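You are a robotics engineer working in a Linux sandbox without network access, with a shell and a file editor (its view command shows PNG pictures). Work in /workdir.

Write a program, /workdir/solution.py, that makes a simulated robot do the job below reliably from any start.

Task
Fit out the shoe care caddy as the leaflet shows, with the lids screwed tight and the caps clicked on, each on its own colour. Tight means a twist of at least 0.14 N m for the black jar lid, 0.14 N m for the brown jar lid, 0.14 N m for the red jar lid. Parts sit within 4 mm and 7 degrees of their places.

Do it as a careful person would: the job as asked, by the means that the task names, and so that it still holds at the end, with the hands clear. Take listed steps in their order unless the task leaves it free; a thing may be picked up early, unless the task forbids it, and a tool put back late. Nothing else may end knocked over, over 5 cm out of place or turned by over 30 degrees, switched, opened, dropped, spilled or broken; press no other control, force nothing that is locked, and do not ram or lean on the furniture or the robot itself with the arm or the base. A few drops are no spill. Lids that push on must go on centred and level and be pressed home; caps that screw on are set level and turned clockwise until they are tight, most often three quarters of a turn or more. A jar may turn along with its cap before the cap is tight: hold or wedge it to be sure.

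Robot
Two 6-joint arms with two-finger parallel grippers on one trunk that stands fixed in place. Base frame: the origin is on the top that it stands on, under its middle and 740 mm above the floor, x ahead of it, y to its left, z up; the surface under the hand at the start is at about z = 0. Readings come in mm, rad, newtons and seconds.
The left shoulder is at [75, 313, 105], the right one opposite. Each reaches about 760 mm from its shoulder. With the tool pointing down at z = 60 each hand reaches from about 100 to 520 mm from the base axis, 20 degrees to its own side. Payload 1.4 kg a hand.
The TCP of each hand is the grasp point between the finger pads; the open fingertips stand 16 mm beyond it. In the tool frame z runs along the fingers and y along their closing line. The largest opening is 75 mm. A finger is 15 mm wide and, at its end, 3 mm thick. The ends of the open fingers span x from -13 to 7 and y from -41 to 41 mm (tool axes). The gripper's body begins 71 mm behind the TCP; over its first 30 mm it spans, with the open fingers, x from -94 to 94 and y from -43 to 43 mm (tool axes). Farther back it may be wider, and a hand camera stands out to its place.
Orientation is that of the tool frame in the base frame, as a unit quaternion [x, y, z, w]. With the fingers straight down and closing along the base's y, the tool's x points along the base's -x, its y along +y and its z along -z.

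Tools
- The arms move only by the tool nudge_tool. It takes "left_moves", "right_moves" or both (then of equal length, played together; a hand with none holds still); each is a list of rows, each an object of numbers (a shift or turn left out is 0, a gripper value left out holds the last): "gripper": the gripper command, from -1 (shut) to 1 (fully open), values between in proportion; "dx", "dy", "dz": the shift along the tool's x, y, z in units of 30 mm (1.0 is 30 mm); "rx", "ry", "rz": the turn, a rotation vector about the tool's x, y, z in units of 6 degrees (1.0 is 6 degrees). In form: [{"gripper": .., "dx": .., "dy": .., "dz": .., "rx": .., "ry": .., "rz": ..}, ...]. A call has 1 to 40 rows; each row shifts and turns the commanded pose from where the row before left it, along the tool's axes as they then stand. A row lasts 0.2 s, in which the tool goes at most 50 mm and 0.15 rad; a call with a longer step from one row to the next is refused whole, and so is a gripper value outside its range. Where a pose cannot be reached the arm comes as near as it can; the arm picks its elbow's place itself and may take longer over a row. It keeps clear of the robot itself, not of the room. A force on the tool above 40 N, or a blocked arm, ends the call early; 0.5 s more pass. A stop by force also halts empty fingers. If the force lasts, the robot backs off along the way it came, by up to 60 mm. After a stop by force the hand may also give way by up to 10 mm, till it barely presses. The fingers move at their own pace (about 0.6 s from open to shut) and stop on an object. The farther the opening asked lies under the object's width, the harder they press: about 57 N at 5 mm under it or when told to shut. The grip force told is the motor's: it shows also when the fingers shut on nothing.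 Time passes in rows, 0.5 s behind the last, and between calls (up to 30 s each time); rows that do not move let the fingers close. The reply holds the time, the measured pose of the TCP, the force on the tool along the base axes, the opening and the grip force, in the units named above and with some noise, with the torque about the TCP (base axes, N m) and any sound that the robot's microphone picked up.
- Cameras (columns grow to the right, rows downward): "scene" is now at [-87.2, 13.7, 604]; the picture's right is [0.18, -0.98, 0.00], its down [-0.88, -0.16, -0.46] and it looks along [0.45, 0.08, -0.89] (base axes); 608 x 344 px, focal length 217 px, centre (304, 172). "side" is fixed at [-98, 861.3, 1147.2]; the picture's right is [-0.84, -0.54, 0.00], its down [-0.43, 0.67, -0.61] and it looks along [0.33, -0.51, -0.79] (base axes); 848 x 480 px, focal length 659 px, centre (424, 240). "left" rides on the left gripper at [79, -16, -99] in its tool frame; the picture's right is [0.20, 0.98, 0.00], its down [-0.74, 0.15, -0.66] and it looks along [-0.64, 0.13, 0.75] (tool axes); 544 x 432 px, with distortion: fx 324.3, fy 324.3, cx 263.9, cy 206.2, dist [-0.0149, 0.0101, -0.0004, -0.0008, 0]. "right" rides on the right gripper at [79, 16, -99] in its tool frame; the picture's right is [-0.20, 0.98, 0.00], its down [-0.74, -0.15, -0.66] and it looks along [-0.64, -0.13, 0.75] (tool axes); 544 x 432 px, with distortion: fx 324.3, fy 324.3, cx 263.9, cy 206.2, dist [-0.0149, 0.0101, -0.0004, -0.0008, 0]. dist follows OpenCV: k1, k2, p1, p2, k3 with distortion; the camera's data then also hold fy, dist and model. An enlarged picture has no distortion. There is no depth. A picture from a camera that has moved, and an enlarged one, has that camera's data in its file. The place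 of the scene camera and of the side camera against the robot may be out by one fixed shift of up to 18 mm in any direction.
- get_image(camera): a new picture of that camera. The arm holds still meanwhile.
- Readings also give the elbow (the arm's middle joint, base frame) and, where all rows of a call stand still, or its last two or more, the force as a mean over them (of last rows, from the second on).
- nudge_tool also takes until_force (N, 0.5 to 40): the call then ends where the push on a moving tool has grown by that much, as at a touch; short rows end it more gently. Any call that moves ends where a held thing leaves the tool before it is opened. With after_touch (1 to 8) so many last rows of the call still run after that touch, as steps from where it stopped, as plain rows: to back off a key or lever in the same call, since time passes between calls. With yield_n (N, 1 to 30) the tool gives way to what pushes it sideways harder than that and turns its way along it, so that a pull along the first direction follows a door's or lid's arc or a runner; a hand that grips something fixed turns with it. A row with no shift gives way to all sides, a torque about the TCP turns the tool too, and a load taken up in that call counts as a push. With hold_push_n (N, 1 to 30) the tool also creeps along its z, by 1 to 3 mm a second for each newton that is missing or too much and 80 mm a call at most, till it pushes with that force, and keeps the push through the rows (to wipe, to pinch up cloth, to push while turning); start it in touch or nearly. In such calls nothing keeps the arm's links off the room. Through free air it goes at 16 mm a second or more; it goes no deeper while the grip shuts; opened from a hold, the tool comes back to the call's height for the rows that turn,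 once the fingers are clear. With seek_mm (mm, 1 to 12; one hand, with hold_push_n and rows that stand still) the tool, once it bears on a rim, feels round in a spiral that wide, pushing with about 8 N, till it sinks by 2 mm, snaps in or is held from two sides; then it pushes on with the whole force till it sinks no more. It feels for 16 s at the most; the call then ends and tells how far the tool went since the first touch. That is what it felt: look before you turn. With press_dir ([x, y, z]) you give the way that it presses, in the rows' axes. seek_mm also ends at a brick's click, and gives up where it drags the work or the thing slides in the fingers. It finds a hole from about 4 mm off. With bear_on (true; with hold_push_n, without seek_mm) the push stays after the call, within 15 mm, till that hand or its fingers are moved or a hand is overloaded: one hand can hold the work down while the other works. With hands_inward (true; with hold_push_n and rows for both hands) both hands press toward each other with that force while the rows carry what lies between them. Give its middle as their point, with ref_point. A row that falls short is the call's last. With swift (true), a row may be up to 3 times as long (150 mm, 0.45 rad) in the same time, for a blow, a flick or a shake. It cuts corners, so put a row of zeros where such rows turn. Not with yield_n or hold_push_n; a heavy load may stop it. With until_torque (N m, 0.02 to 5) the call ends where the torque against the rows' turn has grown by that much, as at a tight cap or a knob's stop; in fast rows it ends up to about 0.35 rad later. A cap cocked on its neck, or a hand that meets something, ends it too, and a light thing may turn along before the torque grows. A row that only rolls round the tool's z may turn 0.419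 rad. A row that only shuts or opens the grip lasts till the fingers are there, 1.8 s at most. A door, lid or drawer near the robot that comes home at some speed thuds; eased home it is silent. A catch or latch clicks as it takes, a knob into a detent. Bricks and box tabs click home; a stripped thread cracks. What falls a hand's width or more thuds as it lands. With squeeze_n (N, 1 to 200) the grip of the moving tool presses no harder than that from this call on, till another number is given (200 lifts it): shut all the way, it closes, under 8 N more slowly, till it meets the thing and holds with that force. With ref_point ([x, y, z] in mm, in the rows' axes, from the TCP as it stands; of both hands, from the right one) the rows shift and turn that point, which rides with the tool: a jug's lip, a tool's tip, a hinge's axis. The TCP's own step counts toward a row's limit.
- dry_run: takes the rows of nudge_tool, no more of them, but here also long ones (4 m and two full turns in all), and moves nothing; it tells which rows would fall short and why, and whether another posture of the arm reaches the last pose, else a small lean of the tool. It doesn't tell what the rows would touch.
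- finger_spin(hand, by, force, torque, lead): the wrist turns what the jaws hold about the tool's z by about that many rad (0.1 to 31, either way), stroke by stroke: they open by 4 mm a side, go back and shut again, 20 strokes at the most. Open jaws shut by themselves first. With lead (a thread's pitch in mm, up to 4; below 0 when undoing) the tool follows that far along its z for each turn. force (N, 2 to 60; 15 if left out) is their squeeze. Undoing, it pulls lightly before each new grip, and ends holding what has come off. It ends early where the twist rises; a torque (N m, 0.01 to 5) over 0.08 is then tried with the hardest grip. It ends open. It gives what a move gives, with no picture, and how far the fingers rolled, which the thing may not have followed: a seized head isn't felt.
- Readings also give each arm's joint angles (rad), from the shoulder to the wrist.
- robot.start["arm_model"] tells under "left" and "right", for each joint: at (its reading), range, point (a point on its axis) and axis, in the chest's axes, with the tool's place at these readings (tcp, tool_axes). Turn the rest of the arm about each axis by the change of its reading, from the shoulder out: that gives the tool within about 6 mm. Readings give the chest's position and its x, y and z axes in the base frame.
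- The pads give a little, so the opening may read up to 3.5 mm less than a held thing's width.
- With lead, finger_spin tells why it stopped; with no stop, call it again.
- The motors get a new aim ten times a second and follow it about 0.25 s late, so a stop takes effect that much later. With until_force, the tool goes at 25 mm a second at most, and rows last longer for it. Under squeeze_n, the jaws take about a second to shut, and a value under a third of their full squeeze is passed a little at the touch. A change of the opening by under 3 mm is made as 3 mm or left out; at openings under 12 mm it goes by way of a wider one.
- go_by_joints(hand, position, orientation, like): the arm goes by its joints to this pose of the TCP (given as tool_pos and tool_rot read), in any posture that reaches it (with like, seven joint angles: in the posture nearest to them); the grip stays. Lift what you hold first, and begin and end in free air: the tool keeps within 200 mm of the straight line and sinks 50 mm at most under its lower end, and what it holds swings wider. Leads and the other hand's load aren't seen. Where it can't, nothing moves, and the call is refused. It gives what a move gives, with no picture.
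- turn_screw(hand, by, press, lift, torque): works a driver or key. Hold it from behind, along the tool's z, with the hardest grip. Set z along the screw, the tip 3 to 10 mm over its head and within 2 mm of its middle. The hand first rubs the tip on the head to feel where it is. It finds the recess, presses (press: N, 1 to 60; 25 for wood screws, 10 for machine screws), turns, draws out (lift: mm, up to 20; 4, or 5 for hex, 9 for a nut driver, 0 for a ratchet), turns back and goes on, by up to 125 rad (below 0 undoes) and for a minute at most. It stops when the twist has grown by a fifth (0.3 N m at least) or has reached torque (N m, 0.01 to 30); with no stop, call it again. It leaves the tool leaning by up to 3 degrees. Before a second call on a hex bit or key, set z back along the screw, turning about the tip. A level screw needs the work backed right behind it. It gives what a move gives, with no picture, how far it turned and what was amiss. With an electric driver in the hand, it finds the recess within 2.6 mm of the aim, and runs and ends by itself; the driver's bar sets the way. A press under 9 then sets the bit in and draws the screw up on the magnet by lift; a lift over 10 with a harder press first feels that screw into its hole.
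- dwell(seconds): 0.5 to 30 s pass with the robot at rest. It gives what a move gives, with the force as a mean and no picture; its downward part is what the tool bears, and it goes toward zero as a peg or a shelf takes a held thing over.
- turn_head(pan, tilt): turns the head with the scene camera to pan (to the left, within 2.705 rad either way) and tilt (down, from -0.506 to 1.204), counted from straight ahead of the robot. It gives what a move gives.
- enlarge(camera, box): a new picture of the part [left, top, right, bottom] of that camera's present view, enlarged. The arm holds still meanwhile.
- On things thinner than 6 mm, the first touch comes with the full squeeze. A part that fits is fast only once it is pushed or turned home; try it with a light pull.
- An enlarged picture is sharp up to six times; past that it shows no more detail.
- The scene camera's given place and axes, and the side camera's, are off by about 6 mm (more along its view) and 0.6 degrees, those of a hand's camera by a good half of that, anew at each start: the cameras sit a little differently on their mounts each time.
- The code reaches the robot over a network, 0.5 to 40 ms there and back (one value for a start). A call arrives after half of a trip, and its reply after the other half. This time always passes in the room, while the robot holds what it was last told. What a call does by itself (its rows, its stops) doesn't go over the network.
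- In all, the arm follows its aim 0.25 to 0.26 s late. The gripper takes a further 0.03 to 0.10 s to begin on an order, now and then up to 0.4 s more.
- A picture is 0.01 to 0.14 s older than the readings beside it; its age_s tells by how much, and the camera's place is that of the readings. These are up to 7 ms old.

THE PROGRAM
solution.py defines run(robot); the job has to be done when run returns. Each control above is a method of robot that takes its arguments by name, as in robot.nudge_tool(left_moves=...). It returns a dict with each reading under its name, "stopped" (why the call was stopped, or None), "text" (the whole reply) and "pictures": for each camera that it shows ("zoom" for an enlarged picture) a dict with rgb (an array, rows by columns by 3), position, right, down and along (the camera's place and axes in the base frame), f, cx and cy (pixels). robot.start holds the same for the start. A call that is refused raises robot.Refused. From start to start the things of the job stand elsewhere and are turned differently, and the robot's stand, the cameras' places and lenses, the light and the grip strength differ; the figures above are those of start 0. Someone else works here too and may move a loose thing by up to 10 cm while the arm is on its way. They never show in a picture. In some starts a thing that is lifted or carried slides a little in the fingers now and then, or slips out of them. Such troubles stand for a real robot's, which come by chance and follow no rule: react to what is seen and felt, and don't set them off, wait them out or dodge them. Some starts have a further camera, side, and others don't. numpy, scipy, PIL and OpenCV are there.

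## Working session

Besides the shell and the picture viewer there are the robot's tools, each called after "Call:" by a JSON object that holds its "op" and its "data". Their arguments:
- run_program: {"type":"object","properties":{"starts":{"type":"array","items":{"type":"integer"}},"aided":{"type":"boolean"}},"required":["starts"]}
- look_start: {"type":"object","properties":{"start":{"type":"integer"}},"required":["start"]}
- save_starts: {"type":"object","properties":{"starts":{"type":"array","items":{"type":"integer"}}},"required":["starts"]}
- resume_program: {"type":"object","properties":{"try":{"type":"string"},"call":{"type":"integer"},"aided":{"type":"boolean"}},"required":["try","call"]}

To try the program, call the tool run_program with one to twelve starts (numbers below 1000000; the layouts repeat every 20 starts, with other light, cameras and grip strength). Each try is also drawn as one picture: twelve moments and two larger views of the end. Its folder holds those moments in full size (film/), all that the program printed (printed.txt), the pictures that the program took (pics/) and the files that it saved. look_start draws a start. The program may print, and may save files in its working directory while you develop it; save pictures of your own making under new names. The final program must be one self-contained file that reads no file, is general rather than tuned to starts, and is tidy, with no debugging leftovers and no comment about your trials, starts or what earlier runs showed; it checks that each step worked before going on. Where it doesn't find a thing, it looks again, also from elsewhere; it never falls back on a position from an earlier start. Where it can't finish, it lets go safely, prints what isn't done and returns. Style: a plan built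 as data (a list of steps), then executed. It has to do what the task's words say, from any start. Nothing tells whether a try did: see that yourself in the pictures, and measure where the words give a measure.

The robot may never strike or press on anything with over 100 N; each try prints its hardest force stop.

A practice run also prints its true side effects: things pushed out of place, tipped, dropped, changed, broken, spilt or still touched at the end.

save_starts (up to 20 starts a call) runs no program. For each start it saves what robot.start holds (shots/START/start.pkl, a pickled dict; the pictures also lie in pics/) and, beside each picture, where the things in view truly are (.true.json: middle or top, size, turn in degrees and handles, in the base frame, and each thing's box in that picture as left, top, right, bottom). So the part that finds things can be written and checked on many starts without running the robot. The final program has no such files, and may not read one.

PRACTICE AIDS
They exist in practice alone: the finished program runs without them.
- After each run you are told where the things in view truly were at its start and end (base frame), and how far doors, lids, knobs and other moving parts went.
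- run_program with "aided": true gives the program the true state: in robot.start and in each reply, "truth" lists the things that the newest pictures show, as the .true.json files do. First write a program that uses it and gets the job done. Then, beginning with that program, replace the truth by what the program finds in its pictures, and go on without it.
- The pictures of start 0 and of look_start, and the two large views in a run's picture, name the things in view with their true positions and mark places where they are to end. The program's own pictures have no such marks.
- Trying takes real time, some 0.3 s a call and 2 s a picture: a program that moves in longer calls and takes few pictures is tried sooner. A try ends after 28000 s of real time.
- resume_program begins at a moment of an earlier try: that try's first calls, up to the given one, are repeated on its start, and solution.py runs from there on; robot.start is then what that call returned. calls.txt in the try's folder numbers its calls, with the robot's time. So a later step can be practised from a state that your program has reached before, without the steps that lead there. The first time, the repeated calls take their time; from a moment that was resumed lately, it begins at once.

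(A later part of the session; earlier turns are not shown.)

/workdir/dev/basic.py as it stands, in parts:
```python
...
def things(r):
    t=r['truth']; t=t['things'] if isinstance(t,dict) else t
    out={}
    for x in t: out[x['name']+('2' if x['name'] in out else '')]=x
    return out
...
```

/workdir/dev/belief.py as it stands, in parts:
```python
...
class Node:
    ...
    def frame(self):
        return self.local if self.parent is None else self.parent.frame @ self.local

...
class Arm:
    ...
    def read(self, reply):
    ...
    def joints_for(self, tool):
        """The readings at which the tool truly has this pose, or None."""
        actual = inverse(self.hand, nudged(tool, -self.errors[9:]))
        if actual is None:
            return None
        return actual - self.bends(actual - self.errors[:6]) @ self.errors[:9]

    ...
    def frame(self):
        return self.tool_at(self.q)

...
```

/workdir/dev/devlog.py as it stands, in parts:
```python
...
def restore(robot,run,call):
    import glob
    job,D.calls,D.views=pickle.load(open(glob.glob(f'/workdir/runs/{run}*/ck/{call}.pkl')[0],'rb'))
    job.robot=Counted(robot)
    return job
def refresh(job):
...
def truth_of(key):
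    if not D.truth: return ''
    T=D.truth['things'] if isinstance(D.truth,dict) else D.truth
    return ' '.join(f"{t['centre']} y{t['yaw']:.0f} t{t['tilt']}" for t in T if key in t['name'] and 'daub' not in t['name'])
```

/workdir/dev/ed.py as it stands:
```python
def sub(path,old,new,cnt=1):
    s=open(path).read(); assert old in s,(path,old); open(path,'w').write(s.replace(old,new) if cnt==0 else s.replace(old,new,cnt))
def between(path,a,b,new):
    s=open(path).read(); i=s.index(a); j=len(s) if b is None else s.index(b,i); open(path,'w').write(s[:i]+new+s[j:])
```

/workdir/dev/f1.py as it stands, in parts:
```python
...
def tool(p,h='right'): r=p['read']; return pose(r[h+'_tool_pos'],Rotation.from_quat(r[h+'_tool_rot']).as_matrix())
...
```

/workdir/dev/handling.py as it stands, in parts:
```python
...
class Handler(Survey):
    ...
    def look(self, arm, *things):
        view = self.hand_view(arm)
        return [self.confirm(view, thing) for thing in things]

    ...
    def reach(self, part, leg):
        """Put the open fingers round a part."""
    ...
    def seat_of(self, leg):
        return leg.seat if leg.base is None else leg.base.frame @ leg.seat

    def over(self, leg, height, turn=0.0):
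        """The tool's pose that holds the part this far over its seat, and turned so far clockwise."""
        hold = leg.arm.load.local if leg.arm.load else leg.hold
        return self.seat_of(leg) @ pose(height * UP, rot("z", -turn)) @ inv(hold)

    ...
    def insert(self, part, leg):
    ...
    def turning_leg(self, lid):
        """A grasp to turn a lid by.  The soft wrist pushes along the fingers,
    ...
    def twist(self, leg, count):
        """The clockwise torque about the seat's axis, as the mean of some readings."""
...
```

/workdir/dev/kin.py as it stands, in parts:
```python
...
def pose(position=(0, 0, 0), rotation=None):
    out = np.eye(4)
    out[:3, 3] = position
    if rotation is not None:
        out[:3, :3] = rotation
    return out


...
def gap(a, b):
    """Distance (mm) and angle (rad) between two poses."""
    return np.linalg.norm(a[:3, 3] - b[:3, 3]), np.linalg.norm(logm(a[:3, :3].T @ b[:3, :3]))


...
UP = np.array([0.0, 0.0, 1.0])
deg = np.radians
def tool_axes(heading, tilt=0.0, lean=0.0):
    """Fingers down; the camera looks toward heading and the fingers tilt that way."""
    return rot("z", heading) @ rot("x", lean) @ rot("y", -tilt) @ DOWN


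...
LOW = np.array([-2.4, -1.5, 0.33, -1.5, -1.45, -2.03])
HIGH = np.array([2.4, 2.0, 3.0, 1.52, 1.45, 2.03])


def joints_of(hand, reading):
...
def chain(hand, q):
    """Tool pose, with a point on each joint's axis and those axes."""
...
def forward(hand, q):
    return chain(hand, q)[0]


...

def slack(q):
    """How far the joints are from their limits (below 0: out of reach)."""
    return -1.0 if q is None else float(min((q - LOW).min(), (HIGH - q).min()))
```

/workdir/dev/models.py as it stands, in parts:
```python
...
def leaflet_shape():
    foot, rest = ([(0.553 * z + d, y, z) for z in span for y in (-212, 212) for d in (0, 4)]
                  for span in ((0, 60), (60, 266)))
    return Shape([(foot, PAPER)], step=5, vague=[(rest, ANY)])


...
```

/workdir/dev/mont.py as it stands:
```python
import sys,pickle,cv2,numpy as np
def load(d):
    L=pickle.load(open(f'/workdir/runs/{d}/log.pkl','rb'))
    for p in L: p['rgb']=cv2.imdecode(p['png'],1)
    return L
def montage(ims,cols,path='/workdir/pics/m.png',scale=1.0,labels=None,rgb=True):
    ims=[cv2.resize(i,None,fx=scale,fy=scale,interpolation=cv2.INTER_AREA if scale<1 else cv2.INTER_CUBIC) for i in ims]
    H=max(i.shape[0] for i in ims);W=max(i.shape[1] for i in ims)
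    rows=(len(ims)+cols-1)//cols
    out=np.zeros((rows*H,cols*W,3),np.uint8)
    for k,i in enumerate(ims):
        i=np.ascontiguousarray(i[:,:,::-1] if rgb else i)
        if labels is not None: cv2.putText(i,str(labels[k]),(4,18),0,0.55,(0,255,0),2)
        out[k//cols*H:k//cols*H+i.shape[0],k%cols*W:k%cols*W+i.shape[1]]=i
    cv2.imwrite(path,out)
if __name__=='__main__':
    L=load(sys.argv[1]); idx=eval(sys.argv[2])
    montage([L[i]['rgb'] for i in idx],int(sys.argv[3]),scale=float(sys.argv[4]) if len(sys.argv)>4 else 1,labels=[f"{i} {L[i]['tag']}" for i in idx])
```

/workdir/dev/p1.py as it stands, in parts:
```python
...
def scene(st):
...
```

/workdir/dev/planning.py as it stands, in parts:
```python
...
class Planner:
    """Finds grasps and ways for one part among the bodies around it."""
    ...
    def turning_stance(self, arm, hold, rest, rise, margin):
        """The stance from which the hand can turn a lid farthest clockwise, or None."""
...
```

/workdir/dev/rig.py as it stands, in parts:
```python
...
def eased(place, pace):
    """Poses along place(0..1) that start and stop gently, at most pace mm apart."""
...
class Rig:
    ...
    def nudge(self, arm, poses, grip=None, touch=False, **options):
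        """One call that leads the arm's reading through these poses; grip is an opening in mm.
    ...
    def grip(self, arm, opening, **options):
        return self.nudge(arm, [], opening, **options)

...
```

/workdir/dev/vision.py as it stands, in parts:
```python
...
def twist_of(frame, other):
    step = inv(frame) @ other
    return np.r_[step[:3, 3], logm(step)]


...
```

```bash
cd /workdir/dev; W=175 ./lg 028 | grep -v ^view | cut -c1-175 | sed -E 's/ M=\[[^]]*\]//; s/ ff=[0-9.]+//' | head -130
```

```text
#257 t=518.2 l n=7 tool=[259.16 100.07 95.91] F=[-0.2 0.7 -1.3] w=58.8 
leg brown lid right to brown jar cost 6.8 hold [-2. 0. 23.] [0. 0. -1.]
#258 t=528.6 l n=31 tool=[21.51 696.03 240.63] F=[0.2 -0.3 -0.1] w=58.8 
#259 t=533.4 r n=21 g=64.0 tool=[183.65 -380.19 72.72] F=[-0.6 0.9 -1.] w=63.8 
 fit v68 mat: share 0.85 n 92 blur 2.3 d [0.79 -2.99 -0.14] [-0.23 0. 0.12] chi 2.4
 fit v68 brown lid: share 0.86 n 179 blur 1.0 d [-0.18 0.39 0.93] [-0.14 0.14 -0.01] chi 1.4
#261 t=534.4 r n=1 tool=[181.95 -380.26 70.58] F=[-0.5 -0.2 0.7] w=63.8 
#262 t=536.4 r n=7 tool=[182.98 -381.39 31.07] F=[0.4 1.3 0.8] w=63.8 
 fit v69 mat: share 0.88 n 72 blur 1.3 d [0.3 -1. 0.25] [0.03 0.02 -0.05] chi 1.3
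 fit v69 brown lid: share 0.97 n 166 blur 0.8 d [-0.38 0.19 -0.14] [-0. 0.04 -0.09] chi 1.8
#264 t=538.0 r n=1 {'squeeze_n': 200.0} g=0.0 tool=[182.8 -381.08 30.97] F=[0.1 -0.2 -0.1] w=50.6 
#265 t=539.4 r n=4 tool=[183.18 -382.31 45.43] F=[0.5 0.1 -0.6] w=50.6 
 fit v70 brown lid: share 0.93 n 158 blur 2.0 d [-0.16 -0.3 0.04] [-0.23 0.18 0.02] chi 0.6
#267 t=545.5 r n=26 tool=[282.99 15.98 130.64] F=[0.7 -0.3 1.7] w=50.6 
 fit v71 caddy: share 0.81 n 764 blur 2.9 d [0.97 0.74 -0.27] [0.06 0.43 -0.39] chi 2.3
 fit v71 brown lid: share 0.84 n 163 blur 1.1 d [-0.09 0. 0.13] [-0.28 0.16 -0.01] chi 0.6
 fit v71 brown jar: share 0.85 n 110 blur 0.5 d [-0.25 0.03 -0.03] [-0. 0.06 -0.01] chi 0.8
#269 t=548.9 r n=6 tool=[282.37 12.8 85.] F=[0.4 0.3 1.6] w=50.6 
 fit v72 caddy: share 0.84 n 445 blur 1.4 d [0.58 0.32 -0.05] [-0.12 0.14 -0.22] chi 1.7
 fit v72 brown lid: share 0.76 n 111 blur 0.4 d [0.13 -0.07 -0.05] [-0.21 -0.3 0.] chi 0.9
 fit v73 caddy: share 0.85 n 834 blur 0.9 d [-0.63 1.07 0.11] [0.06 0.04 -0.05] chi 2.5
rel [-0.74 0.94 16.29 -0.14 0.17 0.12] sd [0.38 0.3 0.5]
#272 t=551.9 r n=3 tool=[283.26 14.56 80.11] F=[0. -0.8 0.] w=50.6 
#273 t=553.9 r n=7 tool=[283.32 15.91 69.73] F=[0.1 -0.7 0.8] w=50.6 
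lower 1.0 [0.72 -0.71 1.07 0.07 -0.11 0.09]
#274 t=555.0 r n=3 tool=[282.81 15.73 67.13] F=[-0.9 -0.2 5.2] w=50.6 
lower -3.0 [0.9 -0.28 -1.54 -0.09 -0.1 0.09]
#275 t=556.0 r n=2 tool=[282.93 15.91 68.82] F=[-1.2 -1. -1.8] w=50.6 
lower 0 [0.93 -0.45 0.16 -0.01 -0.03 0.08]
#276 t=556.9 r n=1 g=59.0 tool=[283.22 16.11 68.41] F=[0.4 -1.1 -0.8] w=58.6 
#277 t=558.9 r n=7 tool=[283.72 16.26 106.67] F=[0.5 0.4 -0.8] w=58.6 
 fit v74 caddy: share 0.84 n 629 blur 3.8 d [0.06 -0.61 -0.04] [0.08 0.14 0.02] chi 0.8
 fit v74 brown lid: share 0.95 n 130 blur 1.1 d [1.05 -0.16 0.44] [0.36 0.13 0.02] chi 2.4
seated brown lid [0.93 -0.13 0.22 0.13 0.07 0.]
=== checkpoint 278 set brown lid
turning left cost 5.0 sweep 60 [0.64 0. -0.77]
#279 t=569.7 r n=40 tool=[79.81 -685.99 240.72] F=[-0.3 -1.9 1.2] w=58.6 
#280 t=571.1 r n=4 tool=[24.91 -691.39 235.79] F=[0.1 3. -0.9] w=58.6 
#281 t=579.3 l n=36 g=64.0 tool=[247.65 1.23 97.36] F=[0.8 -0.6 0.1] w=63.6 
 fit v75 caddy: share 0.80 n 547 blur 2.5 d [0.66 1.69 0.89] [-0.33 -0.46 -0.2] chi 2.9
 fit v75 brown jar: share 0.88 n 34 blur 0.6 d [-0.02 0.17 0.56] [0.34 0.05 -0.03] chi 2.2
 fit v75 brown lid: share 0.65 n 122 blur 0.7 d [0.08 -0.04 -0.2] [-0.43 -0.03 0.03] chi 1.0
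 fit v75 brown lid: share 0.73 n 123 blur 5.7 d [-1.47 -0.87 -0.95] [-2.01 -1.14 0.02] chi 1.2
#283 t=581.7 l n=1 tool=[249.81 3.66 94.99] F=[0.5 -2. 0.3] w=63.6 
#284 t=583.9 l n=8 tool=[276.92 13.19 62.86] F=[-0.3 -0.3 -0.4] w=63.6 
 fit v76 caddy: share 0.83 n 410 blur 1.4 d [-0.52 0.05 0.2] [-0.27 -0.05 0.18] chi 1.7
 fit v76 brown jar: share 0.92 n 37 blur 0.6 d [0.07 0.38 0.42] [0.13 0.05 -0.03] chi 2.0
 fit v76 brown lid: share 0.75 n 110 blur 0.6 d [-0.43 -0.2 -0.39] [-0.12 -0.25 0.03] chi 2.8
#286 t=586.3 l n=1 {'squeeze_n': 200} g=0.0 tool=[276.58 13.14 61.9] F=[0.2 0.7 0.7] w=50.6 
#287 t=587.5 l n=3 tool=[276.69 13.54 61.12] F=[-0.9 -1. 6.8] w=50.6 
#288 t=588.2 l n=1 tool=[276.91 13.87 60.84] F=[-2.4 0. 5.3] w=50.6 
#289 t=589.0 l n=1 tool=[277.13 13.87 60.86] F=[-2.1 -0.1 5.9] w=50.6 
#290 t=589.7 l n=1 tool=[276.87 13.86 60.53] F=[-3. -1.8 12.] w=50.6 
#291 t=593.7 l n=17 tool=[278.36 19.4 61.02] F=[-5.6 5.3 14.8] w=50.6 
#293 t=595.6 l n=1 tool=[277.48 18.7 62.52] F=[0.9 -1. 0.7] w=50.6 
#294 t=596.5 l n=1 g=59.0 tool=[277.4 19.61 61.4] F=[1. -0.4 0.] w=58.8 
#295 t=599.3 l n=11 tool=[276.7 13.6 62.29] F=[0.5 1.9 0.] w=58.8 
 fit v77 caddy: share 0.82 n 406 blur 2.6 d [1.79 -0.26 0.93] [-0.29 -0.32 0.01] chi 2.1
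 fit v77 brown lid: share 0.80 n 111 blur 2.1 d [-0.43 -0.02 -0.13] [-0.32 -0.53 -0.04] chi 1.3
stroke 60 twist 0.06 sunk 6.4 [-0.04 0.22 37.25] [288.0, 13.0, 31.0] y10 t0 [288.0, 13.0, 53.0] y-87 t0
#297 t=602.8 l n=1 {'squeeze_n': 200} g=0.0 tool=[276.99 14.14 61.21] F=[1. -0.8 0.8] w=50.6 
#298 t=604.1 l n=4 tool=[277.72 14.68 60.17] F=[-1.2 0.5 8.7] w=50.6 
#299 t=608.1 l n=17 tool=[278.99 18.62 60.] F=[-4.5 2.9 10.9] w=50.6 
#301 t=609.9 l n=1 tool=[278.2 19.21 61.89] F=[-1.3 1.3 -0.8] w=50.6 
#302 t=610.8 l n=1 g=59.0 tool=[277.32 19.43 61.03] F=[-0.1 0.4 0.8] w=58.6 
#303 t=613.6 l n=11 tool=[275.26 12.09 61.61] F=[-0.2 1. -0.1] w=58.6 
 fit v78 caddy: share 0.82 n 416 blur 2.6 d [0.98 -0.36 0.94] [-0.37 -0.29 -0.01] chi 2.1
 fit v78 brown lid: share 0.79 n 109 blur 2.0 d [-1.03 1.11 -0.27] [-0.31 -0.47 -0.1] chi 2.7
stroke 120 twist 0.08 sunk 6.4 [0.8 0.61 36.51] [287.0, 14.0, 31.0] y9 t0 [287.0, 14.0, 53.0] y-147 t0
#305 t=616.8 l n=1 {'squeeze_n': 200} g=0.0 tool=[276.17 13.08 59.94] F=[1.1 -0.2 0.7] w=50.8 
#306 t=617.9 l n=3 tool=[276.78 13.76 58.94] F=[-1.9 -0.7 12.1] w=50.8 
#307 t=621.9 l n=17 tool=[277.96 19.27 59.22] F=[-5.4 3.3 11.1] w=50.8 
#309 t=623.7 l n=1 tool=[277.48 19.98 60.55] F=[0. 0.3 -0.3] w=50.8 
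#310 t=624.6 l n=1 g=59.0 tool=[277. 19.58 60.57] F=[-0.6 -0.2 0.3] w=58.8 
#311 t=627.4 l n=11 tool=[275.36 11.47 61.69] F=[-0.8 1.6 -0.6] w=58.8 
 fit v79 caddy: share 0.81 n 412 blur 2.7 d [0.44 -0.06 0.55] [-0.43 -0.2 0.2] chi 2.0
 fit v79 brown lid: share 0.74 n 106 blur 2.0 d [-0.53 0.82 -0.26] [-0.26 -0.39 -0.06] chi 1.9
stroke 180 twist 0.05 sunk 6.4 [0.62 0.37 36.12] [287.0, 14.0, 31.0] y7 t0 [287.0, 14.0, 52.0] y153 t0
#313 t=630.7 l n=1 {'squeeze_n': 200} g=0.0 tool=[276.04 12.32 60.89] F=[1.2 -0.1 0.7] w=50.6 
#314 t=632.0 l n=4 tool=[277.25 13.31 59.54] F=[-2.7 -2.3 12.4] w=50.6 
#315 t=636.0 l n=17 tool=[277.91 19.19 59.36] F=[-7.8 7.6 15.3] w=50.6 
#317 t=637.8 l n=1 tool=[278.29 18.97 60.73] F=[-2.5 2. 2.7] w=50.6 
#318 t=638.7 l n=1 g=59.0 tool=[276.93 18.78 59.65] F=[0.2 -1.6 -0.2] w=58.6 
#319 t=641.5 l n=11 tool=[276.33 12.13 60.38] F=[-0.5 1.8 -0.6] w=58.6 
 fit v80 caddy: share 0.83 n 377 blur 2.7 d [0.22 0.25 0.86] [-0.29 -0.14 -0.03] chi 1.6
 fit v80 brown lid: share 0.68 n 107 blur 2.0 d [-0.19 -0.28 -0.32] [-0.17 -0.29 -0.02] chi 1.0
 fit v80 brown lid: share 0.69 n 105 blur 8.0 d [-0.26 -0.32 -0.26] [-0.23 -0.4 -0.] chi 0.3
stroke 240 twist 0.11 sunk 6.4 [-0.22 0.08 35.64] [288.0, 13.0, 31.0] y7 t0 [288.0, 13.0, 52.0] y93 t0
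#321 t=645.5 l n=1 {'squeeze_n': 200} g=0.0 tool=[276.8 12.39 59.1] F=[-0.1 0. 2.7] w=50.6 
#322 t=646.6 l n=3 tool=[277.33 13.41 58.03] F=[-2.1 -1.4 11.8] w=50.6 
#323 t=647.8 l n=3 tool=[277.85 13.72 57.13] F=[-4.7 -0.4 15.4] w=50.6 
#324 t=648.9 l n=3 tool=[278.18 14.33 56.04] F=[-8.6 -2.5 24.2] w=50.6 
#325 t=649.6 l n=1 tool=[277.42 15.43 54.72] F=[-8. -2.4 25.7] w=50.6 
#326 t=653.6 l n=17 tool=[285.7 12.31 55.3] F=[-7.9 7.2 17.5] w=50.6 
#331 t=658.9 l n=3 tool=[283.97 13.07 63.85] F=[1.3 -1.8 -2.4] w=50.6 
#332 t=659.9 l n=1 g=59.0 tool=[279.91 17.24 61.1] F=[-0.1 -0.1 -0.8] w=58.6 
#333 t=662.7 l n=11 tool=[277.11 9.22 59.95] F=[-1.2 1.3 -0.6] w=58.8 
 fit v81 caddy: share 0.76 n 414 blur 2.6 d [3.61 8.09 0.83] [-0.25 -0.12 1.39] chi 6.1
 fit v81 brown lid: share 0.55 n 89 blur 2.0 d [-0.12 0.35 -0.34] [-0.43 -0.26 -0.02] chi 1.2
 fit v81 brown lid: share 0.67 n 96 blur 7.9 d [1.34 1.12 -0.75] [0.03 -0.25 0.02] chi 0.9
stroke 300 twist 0.08 sunk 17.1 [1.3 -0.9 34.81] [296.0, 8.0, 31.0] y13 t0 [296.0, 8.0, 51.0] y38 t0
#335 t=666.8 l n=1 {'squeeze_n': 200} g=0.0 tool=[275.04 9.55 59.26] F=[0.4 0.6 0.2] w=50.8 
#336 t=669.0 l n=8 tool=[277.67 9.62 53.74] F=[-11.9 -1.8 23.9] w=50.8 
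#337 t=669.7 l n=1 tool=[277.07 10.9 52.81] F=[-11.8 -3.3 26.1] w=50.8 
#338 t=673.7 l n=17 tool=[289.28 12.61 54.62] F=[-7.4 9.4 19.5] w=50.8 
#343 t=679.0 l n=3 tool=[287.59 12.75 64.49] F=[2.7 -0.7 -1.7] w=50.8 
#344 t=679.9 l n=1 g=59.0 tool=[281.58 16.79 60.98] F=[1.2 0.1 0.3] w=58.8 
#345 t=682.7 l n=11 tool=[278.85 5.46 59.69] F=[-0.6 0.4 0.5] w=58.8 
 fit v82 caddy: share 0.74 n 460 blur 2.6 d [3.63 13.57 0.72] [-0.26 -0.04 -0.89] chi 8.2
 fit v82 caddy: share 0.77 n 439 blur 8.7 d [3.43 13.82 0.37] [-0.39 -0.05 -0.85] chi 2.8
 fit v82 brown lid: share 0.48 n 85 blur 1.9 d [0.05 0.21 2.16] [-0.89 0.55 -0.08] chi 3.3
 fit v82 brown lid: share 0.79 n 49 blur 7.5 d [0.5 -1.56 -4.36] [-0.35 -0.53 0.03] chi 1.6
stroke 360 twist 0.12 sunk 18.1 [-1.48 -0.58 30.72] [306.0, 5.0, 32.0] y26 t3 [307.0, 6.0, 52.0] y-7 t3
#347 t=689.2 l n=1 {'squeeze_n': 200} g=0.0 tool=[276.82 2.19 58.99] F=[-0.6 -1.4 0.8] w=0.0 stopped in row 1 (left hand): the held thing left the 
```

```bash
cd /workdir/dev; cat spring.py; ls -la ../runs/*/spring.pkl; cat > spring2.py <<'E'
from dbg import *
import glob,pickle
L=[]
for p in sorted(glob.glob('/workdir/runs/*/spring.pkl')):
    f=open(p,'rb')
    while True:
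        try: L.append(pickle.load(f)+(p[14:17],))
        except EOFError: break
import sys
if len(sys.argv)>1: L=[l for l in L if l[-1] in sys.argv[1:]]
X=[];Y=[]
for hand,qa,q,F,M,r in L:
    if qa is None: continue
    T,P,S=chain(hand,q)
    tau=-(np.einsum('ij,ij->i',np.cross(S,T[:3,3]-P),np.tile(F,(6,1)))/1000+S@M)
    X.append(qa-q);Y.append(tau)
X=np.array(X);Y=np.array(Y);print(len(X))
for j in range(6):
    c=(X[:,j]@Y[:,j])/(Y[:,j]@Y[:,j]); c2=(X[:,j]@X[:,j])/(X[:,j]@Y[:,j])
    print(j,'K %.1f .. %.1f'%(1/c,1/c2),'range',np.abs(X[:,j]).max().round(3),np.abs(Y[:,j]).max().round(2),'corr %.2f'%np.corrcoef(X[:,j],Y[:,j])[0,1])
if len(sys.argv)>1:
  for x,y in zip(X,Y): print((x*1000).round(),y.round(2))
E
python spring2.py; python spring2.py 028 | tail -22
```

```text
import pickle,glob,sys
from kin import *
np.set_printoptions(precision=2,suppress=True,linewidth=200)
X=[];Y=[]
for p in sum((glob.glob(f'/workdir/runs/{r}*/spring.pkl') for r in sys.argv[1:]),[]):
    f=open(p,'rb')
    while True:
        try: h,qc,q,F,M=pickle.load(f)
        except EOFError: break
        T,pts,sp=chain(h,q); tau=np.einsum('ij,ij->i',sp,np.cross((T[:3,3]-pts)/1000,F)+M)
        X.append(q-qc);Y.append(tau)
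X=np.array(X);Y=np.array(Y); k=(X*Y).sum(0)/(X*X).sum(0); print(len(X),'K',k,'res',(Y-k*X).std(0),'tau',np.sqrt((Y**2).mean(0)))
-rw-r--r-- 1 agent agent 8624 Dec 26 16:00 ../runs/026_start12/spring.pkl
-rw-r--r-- 1 agent agent 9017 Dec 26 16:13 ../runs/028_start12/spring.pkl
45
0 K 288.7 .. 227.2 range 0.012 4.22 corr 0.74
1 K 386.2 .. 359.7 range 0.025 8.77 corr 0.89
2 K 365.0 .. 299.1 range 0.02 5.97 corr 0.51
3 K 23.4 .. 6.6 range 0.046 0.48 corr 0.51
4 K 12.8 .. 8.1 range 0.044 0.64 corr 0.54
5 K 11.1 .. 6.9 range 0.031 0.28 corr 0.72
[  4.   1.   3.  -6. -15.  -5.] [ 0.47  2.34  1.95  0.26 -0.3  -0.06]
[  3.   5.   2.  -4. -12.   0.] [ 0.69  1.8   1.13 -0.1  -0.1   0.  ]
[  1.   4.   9. -12. -11.   1.] [ 0.63  1.98  1.31 -0.08 -0.16  0.02]
[  4.   4.  12. -18. -15.  -3.] [ 1.23  4.05  3.2   0.26 -0.15 -0.07]
[ -0.   9.   7. -11.  -3.  -1.] [ 0.37  4.72  2.92  0.14  0.03 -0.03]
[ -1.   7.   8. -14. -13.   9.] [ 0.23  2.78  1.86 -0.19 -0.25  0.07]
[  1.   6.   6.  -1. -11.   4.] [ 0.56  3.53  2.36  0.28  0.11 -0.09]
[ -2.   3.  12. -18.  -7.   3.] [ 0.72  3.97  2.97  0.04 -0.17  0.04]
[  2.   7.   5.  -6. -13.  -2.] [ 0.79  3.44  2.06  0.01  0.27 -0.08]
[  1.  10.   4.  -8. -16.  11.] [ 1.3   4.13  3.39  0.32 -0.16 -0.01]
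[  1.  12.   4.  -6. -10.   2.] [ 0.44  4.76  2.16 -0.41  0.06 -0.1 ]
[-1. -0. -0.  4. -7. -1.] [ 0.27  0.84  0.07 -0.28  0.06  0.02]
[  1.   9.   2.  -6. -14.   7.] [ 0.89  3.77  2.94  0.05 -0.28  0.07]
[  3.  15.   8. -15. -22.  13.] [ 1.43  4.82  3.2  -0.42 -0.38  0.21]
[  5.  21.  11. -22. -31.  20.] [ 3.1   7.71  5.45 -0.3  -0.32  0.28]
[  6.  23.   8. -25. -33.  19.] [ 2.85  8.25  5.92 -0.19 -0.53  0.21]
[ -2.  14.   7.  35. -17.   9.] [ 0.55  5.69  3.1   0.18 -0.04 -0.03]
[-3. -2. -3. 46. -8.  6.] [ 0.02 -0.6  -0.05  0.3   0.   -0.02]
[ 12.  20.  14. -34. -18.  14.] [ 3.92  8.06  5.07 -0.48 -0.03  0.11]
[ 12.  25.   7. -32. -18.  14.] [ 4.22  8.77  5.97 -0.2  -0.13  0.1 ]
[  0.  18.  17.  -5. -44.   3.] [-0.09  6.53  3.42  0.15 -0.32 -0.02]
[  1.  -2.  11.  12. -27.   4.] [-0.68 -0.38  0.18  0.38 -0.33  0.03]
```

```bash
cd /workdir/dev; python - <<'E'
from ed import *
sub('kin.py','''def slack(q):''','''def strained(hand, q, point, force):
    """The command at which the soft joints rest at q while this force (N) bears on a point of the tool."""
    _, points, spins = chain(hand, q)
    return q - np.sum(spins * np.cross(point - points, force), 1) / 1000 / STIFFNESS


def slack(q):''')
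sub('kin.py','''HIGH = np.array([2.4, 2.0, 3.0, 1.52, 1.45, 2.03])
''','''HIGH = np.array([2.4, 2.0, 3.0, 1.52, 1.45, 2.03])
STIFFNESS = np.array([280.0, 360.0, 330.0, 10.0, 10.0, 10.0])  # N m a radian
''')
E
cat > /workdir/solution.py <<'E'
import os
os.environ['OMP_NUM_THREADS']='1'
import sys
sys.path.insert(0,'/workdir/dev')
from handling import *
def run(robot):
    s=refresh(restore(robot,'028_start12',278))
    for a in s.arms: a.read(robot.start); a.aimed=a.reading
    lid=s.things['brown lid']; leg=s.turning_leg(lid); s.reach(lid,leg); arm=leg.arm
    s.grip(arm,0,squeeze_n=200)
    c=s.seat_of(leg)[:3,3]+10*UP
    def aim(turn,F): return forward(arm.hand,strained(arm.hand,arm.joints_for(s.over(leg,0,turn)),c,F))
    def go(t0,t1,F0,F1,pace):
        s.nudge(arm,eased(lambda k: aim(t0+k*(t1-t0),F0+k*(F1-F0)),pace),touch=True)
        log('  cmd',F1,'lag',gap(arm.aimed,arm.reading),'dev',twist_of(s.over(leg,0,t1),arm.frame)*[1,1,1,57,57,57],truth_of('caddy'))
    F=np.zeros(3)
    for want in (8,14,14,20,20,26,26,32,32):
        G=F+0.8*(want*UP-arm.force); go(0,0,F,G,20); F=G
    for k in range(3):
        go(deg(20*k),deg(20*k+20),F,F,25); log('twist',s.twist(leg,3))
    go(deg(60),deg(60),F,0*F,20)
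    s.grip(arm,59); s.look(arm,s.things['caddy'],lid); log(truth_of('brown'))
E
```

```text
(no output)
```

Call:
{"op": "resume_program", "data": {"try": "028_start12", "call": 278, "aided": true}}

```text
start 12: the program crashed; ended at 606 s after 28 calls; force stops 0; side effects: jar brown lid is still touched; picture: runs/029_start12/film.png
truly, at the start (base frame, mm): shoe care caddy middle [330.0, 9.0, 25.0], turned -96.0 degrees; slotted divider middle [337.0, 333.0, 29.0], turned -90.0 degrees; slotted divider middle [282.0, 333.0, 29.0], turned -90.0 degrees; handle panel middle [392.0, 333.0, 66.0], turned -90.0 degrees; black dauber middle [215.0, 368.0, 64.0], turned -90.0 degrees; brown dauber middle [215.0, 298.0, 64.0], turned -90.0 degrees; red dauber middle [215.0, 438.0, 64.0], turned -90.0 degrees; shoe horn middle [215.0, 233.0, 64.0], turned -90.0 degrees; black polish jar middle [293.0, -210.0, 31.0], turned -90.0 degrees; brown polish jar middle [293.0, -293.0, 31.0], turned -90.0 degrees; red polish jar middle [280.0, -363.0, 31.0], turned 16.0 degrees; white cleaner bottle middle [378.0, -323.0, 55.0], turned -90.0 degrees; blue gloss bottle middle [374.0, -394.0, 55.0], turned 24.0 degrees; black jar lid middle [170.0, -284.0, 15.0], turned -80.0 degrees; brown jar lid middle [193.0, -382.0, 16.0], turned -156.0 degrees; red jar lid middle [210.0, -210.0, 16.0], turned -90.0 degrees
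truly, at the end (base frame, mm): shoe care caddy middle [336.0, 4.0, 25.0], turned -96.0 degrees; slotted divider middle [341.0, 52.0, 29.0], turned 174.0 degrees; slotted divider middle [332.0, -43.0, 29.0], turned 174.0 degrees; handle panel middle [336.0, 4.0, 66.0], turned 84.0 degrees; black dauber middle [215.0, 368.0, 64.0], turned -90.0 degrees; brown dauber middle [215.0, 298.0, 64.0], turned -90.0 degrees; red dauber middle [215.0, 438.0, 64.0], turned -90.0 degrees; shoe horn middle [215.0, 233.0, 64.0], turned -90.0 degrees; black polish jar middle [301.0, 104.0, 31.0], turned -179.0 degrees; brown polish jar middle [292.0, 9.0, 31.0], turned 10.0 degrees; red polish jar middle [282.0, -85.0, 31.0], turned 77.0 degrees; white cleaner bottle middle [378.0, -323.0, 55.0], turned -90.0 degrees; blue gloss bottle middle [374.0, -394.0, 55.0], turned 24.0 degrees; black jar lid middle [301.0, 104.0, 50.0], turned -62.0 degrees; brown jar lid middle [292.0, 9.0, 53.0], turned -84.0 degrees; red jar lid middle [210.0, -210.0, 16.0], turned -90.0 degrees
Traceback (most recent call last):
  File "solution.py", line 21, in run
    go(deg(60),deg(60),F,0*F,20)
    ~~^^^^^^^^^^^^^^^^^^^^^^^^^^
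  File "solution.py", line 14, in go
    s.nudge(arm,eased(lambda k: aim(t0+k*(t1-t0),F0+k*(F1-F0)),pace),touch=True)
    ~~~~~~~^^^^^^^^^^^^^^^^^^^^^^^^^^^^^^^^^^^^^^^^^^^^^^^^^^^^^^^^^^^^^^^^^^^^^
  File "/workdir/dev/rig.py", line 53, in nudge
    reply = self.call("nudge_tool", **{arm.hand + "_moves": rows}, **options)
  File "/workdir/dev/rig.py", line 39, in call
    reply = getattr(self.robot, control)(**arguments)
  File "/workdir/dev/devlog.py", line 41, in g
    r=f(**k)
Refused: row 1 steps farther than a row can; nothing moved
```

```bash
cd /workdir/dev; W=200 ./lg 029 '^#286' | grep -v ^view | sed -E 's/ ff=[0-9.]+//' | head -50; python spring2.py 029
```

```text
#286 t=584.3 l n=1 tool=[276.02 13.35 62.34] F=[0. -0.2 0.7] M=[0. 0. 0.] w=63.6 
#287 t=585.8 l n=1 {'squeeze_n': 200} g=0.0 tool=[276.33 13.45 61.75] F=[-0.3 0. 0.8] M=[0. 0.02 0.01] w=50.6 
#288 t=586.9 l n=2 tool=[275.07 13.65 60.82] F=[-0.2 0.5 5.7] M=[0.14 -0.07 -0.03] w=50.6 
 cmd [0.24 0. 5.76] lag (np.float64(8.21339756019563), np.float64(0.046225154210640836)) dev [1.36 0.68 0.4 0.11 0.02 0.25] [332.0, 9.0, 25.0] y-96 t0
#289 t=587.8 l n=2 tool=[274.52 14.87 60.07] F=[-0.1 -0.5 10.8] M=[0.2 -0.13 -0.02] w=50.6 
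 cmd [0.4 -0.4 12.4] lag (np.float64(18.477624168700046), np.float64(0.09128928054495654)) dev [1.91 2.01 0.92 -0.17 0.35 0.64] [332.0, 9.0, 25.0] y-96 t0
#290 t=588.6 l n=1 tool=[273.34 13.98 59.69] F=[0. -1.9 15.8] M=[0.24 -0.15 -0.01] w=50.6 
 cmd [0.48 0. 14.96] lag (np.float64(21.015155048260294), np.float64(0.11063175449385156)) dev [3.25 1.58 0.32 -0.05 0.37 0.6] [332.0, 9.0, 25.0] y-96 t0
#291 t=589.5 l n=2 tool=[273.34 12.8 59.08] F=[0.2 1.3 19.1] M=[0.36 -0.19 0.] w=50.6 
 cmd [0.48 1.52 18.32] lag (np.float64(25.292917701827616), np.float64(0.13570895619182044)) dev [3.94 0.47 0.53 0.11 0.49 0.77] [332.0, 9.0, 25.0] y-96 t0
#292 t=590.3 l n=1 tool=[273.47 13.8 59.22] F=[0.5 -0.8 18.8] M=[0.34 -0.18 0.] w=50.6 
 cmd [0.32 0.48 19.04] lag (np.float64(26.10886727099734), np.float64(0.1348349339352675)) dev [3.5 1.37 0.72 0.01 0.51 0.83] [332.0, 9.0, 25.0] y-96 t0
#293 t=591.0 l n=1 tool=[273.28 13.32 57.92] F=[-1.2 0.8 24.8] M=[0.23 -0.33 0.] w=50.6 
 cmd [-0.08 1.12 24.8] lag (np.float64(32.250487583323185), np.float64(0.16472786854015928)) dev [4.59 0.97 1.51 -0.1 0.85 1.02] [332.0, 9.0, 25.0] y-96 t0
#294 t=591.8 l n=1 tool=[271.95 15.43 57.29] F=[-0.1 0.1 22.5] M=[0.21 -0.35 -0.03] w=50.6 
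 cmd [0.88 0.48 25.76] lag (np.float64(35.815570937314426), np.float64(0.18136328736947566)) dev [5.39 3.41 1.67 -0.45 1.13 1.15] [332.0, 9.0, 25.0] y-96 t0
#295 t=592.8 l n=2 tool=[269.91 16.14 54.14] F=[1.1 -1. 25.7] M=[0.39 -0.35 -0.05] w=50.6 
 cmd [0.96 0.4 33.36] lag (np.float64(44.001888476066576), np.float64(0.22735703547203914)) dev [8.69 4.77 3.05 -0.92 1.67 1.38] [332.0, 9.0, 25.0] y-96 t0
#296 t=593.5 l n=1 tool=[269.68 15.1 52.36] F=[2.4 -0.4 31.1] M=[0.46 -0.35 0.01] w=50.6 
 cmd [0.08 1.2 38.4] lag (np.float64(46.96146632885617), np.float64(0.23967999042895277)) dev [10.25 3.87 4.06 -0.65 2.33 1.07] [332.0, 9.0, 25.0] y-96 t0
#297 t=595.7 l n=8 tool=[268.44 20.2 52.06] F=[4.1 -2.2 29.1] M=[0.19 -0.36 0.03] w=50.6 
 cmd [0.08 1.2 38.4] lag (np.float64(67.65448959868623), np.float64(0.3046565444620862)) dev [11.87 4.66 3.12 -1.06 2.76 0.84] [332.0, 9.0, 25.0] y-96 t0
twist 0.03131813827173513
#300 t=599.9 l n=8 tool=[268.11 25.38 51.08] F=[5.5 -6.4 28.4] M=[0.18 -0.26 0.05] w=50.6 
 cmd [0.08 1.2 38.4] lag (np.float64(94.80032804234773), np.float64(0.3949300175672284)) dev [14.66 4.43 2.04 -0.83 3.17 0.66] [332.0, 9.0, 25.0] y-96 t0
twist 0.0954480937594961
#303 t=603.9 l n=7 tool=[280.14 15.18 60.79] F=[0.7 0.3 4.3] M=[0. -0.13 0.] w=50.6 stopped in row 7 (left hand): the arm was blocked; the commanded pose is now the measured one stops so far: 
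 cmd [0.08 1.2 38.4] lag (np.float64(0.0), np.float64(0.0)) dev [-3.29 -1.68 4.26 -1.89 -1.08 -2.9] [336.0, 4.0, 25.0] y-96 t0
twist -0.02058135162506718
11
0 K 258.7 .. 101.2 range 0.005 0.73 corr 0.63
1 K 411.2 .. 401.6 range 0.027 10.25 corr 0.91
2 K 472.7 .. 427.5 range 0.03 11.79 corr 0.96
3 K 13.6 .. 13.4 range 0.32 4.35 corr 1.00
4 K 10.9 .. 10.8 range 0.23 2.61 corr 0.98
5 K 10.0 .. 6.2 range 0.02 0.17 corr 0.80
[  2.   7.  -3.  17. -42.   3.] [-0.02  1.81  1.25 -0.11 -0.49  0.1 ]
[ -1.  12.   3.  33. -80.   7.] [ 0.16  3.54  2.83  0.16 -0.83  0.06]
[   3.   15.    3.   29. -101.    5.] [ 0.42  5.26  4.49  0.53 -1.08 -0.  ]
[   2.   15.    6.    6. -134.   16.] [-0.34  6.18  4.45 -0.14 -1.65  0.17]
[   2.   17.    6.   26. -127.   13.] [ 0.03  6.17  4.98  0.33 -1.49  0.07]
[   0.   18.   13.   16. -160.   20.] [ 0.17  8.27  6.04  0.07 -1.81  0.06]
[  -2.   21.   10.   35. -171.   14.] [ 0.04  7.52  5.76  0.28 -1.76  0.03]
[  -1.   22.   14.   45. -214.   10.] [-0.05  8.47  6.8   0.46 -2.09  0.08]
[  -5.   27.   12.   36. -230.   17.] [-0.62 10.25  8.19  0.53 -2.61  0.05]
[  -2.   18.   29.  184. -196.   -6.] [-0.73  9.87  9.75  2.49 -2.13 -0.09]
[  -1.   22.   30.  320. -124.  -10.] [-0.24  9.78 11.79  4.35 -1.18 -0.17]
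```

```bash
cd /workdir/dev; python - <<'E'
from ed import *
sub('kin.py','[280.0, 360.0, 330.0, 10.0, 10.0, 10.0]','[260.0, 390.0, 420.0, 13.5, 10.8, 9.0]')
E
cat p1.py | head -50; ls ../shots/0 ../shots/0/pics; python -c "
import json;d=json.load(open('/workdir/shots/0/pics/000_side.true.json'));print(type(d), d if not isinstance(d,dict) else list(d));print((d['things'] if isinstance(d,dict) else d)[0])" | cut -c1-600
```

```text
import sys,json,time,pickle
from planning import *
np.set_printoptions(precision=2,suppress=True,linewidth=170)
LEAF={0:(529,115),1:(525,20),2:(523,60),3:(520,110),4:(514,130),5:(476,110),7:(525,30),8:(522,112),9:(529,125),10:(470,110)}
def scene(st):
    t=json.load(open(f'/workdir/shots/{st}/pics/000_scene.true.json'))['things']
    T={}
    for x in t: T[x['name']+('2' if x['name'] in T else '')]=x
    fr=lambda n:pose(T[n]['centre'][:2]+[T[n]['foot_top_z'][0]],rot('z',deg(T[n]['yaw'])))
    bel=Belief(); arms={h:Arm(bel,h) for h in SIDE}
    th={}
    for n,S,F in [('caddy',caddy_shape(),fr('shoe care caddy')),('rack',rack_shape(),shifted(fr('handle panel'),[0,0,-8]))]:
        th[n]=Thing(bel,n,S); th[n].local=F
    far=max(apply(th['caddy'].local,box(-150,150,-95,95,0,0))[:,0].max()+20,T['handle panel']['centre'][0]+80)
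    th['leaf']=Thing(bel,'leaf',leaflet_shape(266)); th['leaf'].local=pose([*LEAF.get(st,(far,T['handle panel']['centre'][1]-320)),0])
    for s in PLAN:
        p=th[s.name]=Part(bel,s)
        if s.racked: p.local=th['rack'].local@pose([*s.racked,8])
        else:
            k=[n for n in T if n.startswith(s.colour) and n.endswith(s.name.split()[1])]
            p.local=pose(fr(k[0])[:3,3].round()*[1,1,0]+[0,0,8]) if k else pose([T['black polish jar']['centre'][0]+130,T['black polish jar']['centre'][1]-(0 if s.colour=='white' else 50),0])
    return arms,th
if __name__=='__main__':
  for st in eval(sys.argv[1]):
    arms,th=scene(st); out=[];t0=time.time()
    for s in PLAN:
        p=th[s.name]; seat=th[s.base].frame@p.seat
        P=Planner(p,[(t.shape,t.frame) for t in th.values() if t is not p])
        start=lambda arm,hold:P.stance(arm,hold,p.frame,(38 if s.kind in(DAUBER,HORN) else 22) if s.racked else 15,6)
        goal=lambda arm,hold:(P.turning_stance if s.action=='screw' else P.stance)(arm,hold,seat,s.kind.depth+10,3.5)
        leg=P.leg(arms.values(),start,goal); tag=''
        if leg is None:
            tag='*'
            for xy in [(200,-60),(330,-80),(170,-130)]:
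                spot=lambda arm,hold,xy=xy:P.stance(arm,hold,pose([*xy,0]),15,6)
                leg=P.leg(arms.values(),spot,goal)
                if leg: break
        if leg:
            h=inv(leg.hold); tilt=np.degrees(np.arctan2(h[0,2],-h[2,2]))
            out.append(f"{tag}{leg.arm.hand[0]}{tilt:.0f}/{leg.target.cost:.0f}"+(f"s{np.degrees(leg.target.sweep):.0f}" if s.action=='screw' else ''))
        else: out.append('NONE')
        p.local=seat
    print(st,' '.join(f'{o:9s}' for o in out),round(time.time()-t0),flush=True)
../shots/0:
pics
start.pkl

../shots/0/pics:
000_left.json
000_left.png
000_left.true.json
000_right.json
000_right.png
000_right.true.json
000_scene.json
000_scene.png
000_scene.true.json
000_side.json
000_side.png
000_side.true.json
<class 'dict'> ['time_s', 'things']
{'name': 'shoe care caddy', 'centre': [399.0, 109.0, 25.0], 'size': [300.0, 190.0, 50.0], 'yaw': 93.0, 'tilt': 0, 'foot_top_z': [0.0, 50.0], 'box': [343, 156, 488, 296]}
```

```bash
cd /workdir/dev; export OMP_NUM_THREADS=1; cat > p2.py <<'E'
import p1,sys
from p1 import *
p1.leaflet_shape=lambda *a: __import__('models').leaflet_shape()
for st in eval(sys.argv[1]):
    arms,th=scene(st); out=[]
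    for s in PLAN[:9]:
        p=th[s.name]; seat=th[s.base].frame@p.seat
        if s.action=='screw':
            P=Planner(p,[(t.shape,t.frame) for t in th.values() if t is not p]); o=''
            for tilt in (0,10,20,30,40):
                hold=inv(pose([0,0,10.5],tool_axes(0,deg(tilt)))@pose(-PAD))
                S=[x for x in (P.turning_stance(a,hold,seat,5,3.5) for a in arms.values()) if x]
                b=min(S,key=lambda x:x.cost,default=None)
                o+=f'{b.cost:2.0f}/{np.degrees(b.sweep):.0f} ' if b else '  -   '
            out.append(o)
        p.local=seat
    c=th['caddy'].local
    print(f'{st:2d} {c[0,3]:.0f} {c[1,3]:3.0f} {np.degrees(np.arctan2(c[1,0],c[0,0])):4.0f} |','| '.join(out),flush=True)
E
(python p2.py "[0,1,2,3,4,5,7,8,9]" > /tmp/a.txt &  python p2.py "range(10,20)" > /tmp/b.txt; wait); cat /tmp/a.txt /tmp/b.txt
```

```text
 0 399 109   93 |   -     -    5/50   -     -   |   -    6/40   -     -     -   |  6/40  5/50  5/40   -     -   
 1 251  55  170 |  7/40  8/30  6/50  6/40  6/40 |   -    6/40   -     -     -   |   -    5/50  5/50   -    7/40 
 2 279   7   29 |  6/30  5/50  5/60  4/70  5/60 |  6/40  6/40   -     -    6/50 |   -    5/50  5/50   -    6/50 
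 3 259 124  173 |  7/30  7/30  6/40  6/40  6/40 |  6/40   -     -     -     -   |  9/30   -    6/40   -     -   
 4 281 137  176 |  6/40  6/40  7/30  6/40  6/40 |  6/40   -     -     -     -   |  7/30   -    6/40   -     -   
 5 225 103  -82 |   -     -    8/30  8/30  7/40 |  6/40   -     -    8/30  7/40 |  7/30  6/40  5/60  4/70  5/90 
 7 272   1 -152 |  6/40   -    5/60  7/40  7/30 |  5/60  6/40   -    8/30  5/60 |  5/50  5/50  5/50  5/40  5/50 
 8 295 131    0 |  5/40  5/50  5/60  4/70  4/70 |  4/60  6/40   -     -    5/60 |  6/40  5/50  6/50  7/30  5/50 
 9 330  59 -177 |  8/30  9/30  7/30  6/40  5/60 |   -     -     -    8/30  5/60 |   -    5/50  5/50  4/70  5/90 
10 265 105   14 |  5/50  5/50  5/50  4/60  4/90 |  5/50  6/40   -    8/30  5/60 |  6/40  5/60  5/40  7/30  5/50 
11 269  74  163 |  7/30  6/40  5/50  8/30  6/50 |  6/40  8/40   -    8/30  7/30 |  7/30  6/50  5/40   -     -   
12 330   9  -96 |   -     -    7/30  6/40  5/50 |  7/30   -     -    8/30  5/60 |   -     -    5/50  4/60  4/90 
13 312  24  -13 |  5/40  5/50  5/50  4/70  4/80 |  6/50  6/40   -    8/30  5/70 |  8/30  9/30  6/50  5/50  4/60 
14 259  71   -1 |  5/40  5/50  5/60  4/60  4/60 |  4/60  6/40   -     -    5/70 |  6/50  5/50  5/50  5/50  4/60 
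15 253  68  177 |  6/40   -    6/40  5/50  6/40 |   -    7/40   -     -     -   |   -    5/50  5/50   -    7/40 
16 268 111  -91 |   -    9/30   -     -    8/30 |   -     -     -     -    5/50 |  6/40  8/30  5/60  4/70  4/80 
17 306  92  166 |  7/40  6/40  8/30  8/30  6/40 |  6/40   -     -    8/30  6/50 |  6/40   -    5/50  6/40   -   
18 279 155  -92 |   -     -     -     -    9/30 |   -     -     -    8/30  6/50 |  6/40  8/30  5/60  4/70  4/70 
19 259 116 -176 |  7/30  7/30  6/40  6/50  7/30 |   -     -     -     -     -   |   -    6/50  6/40   -    8/40 
```

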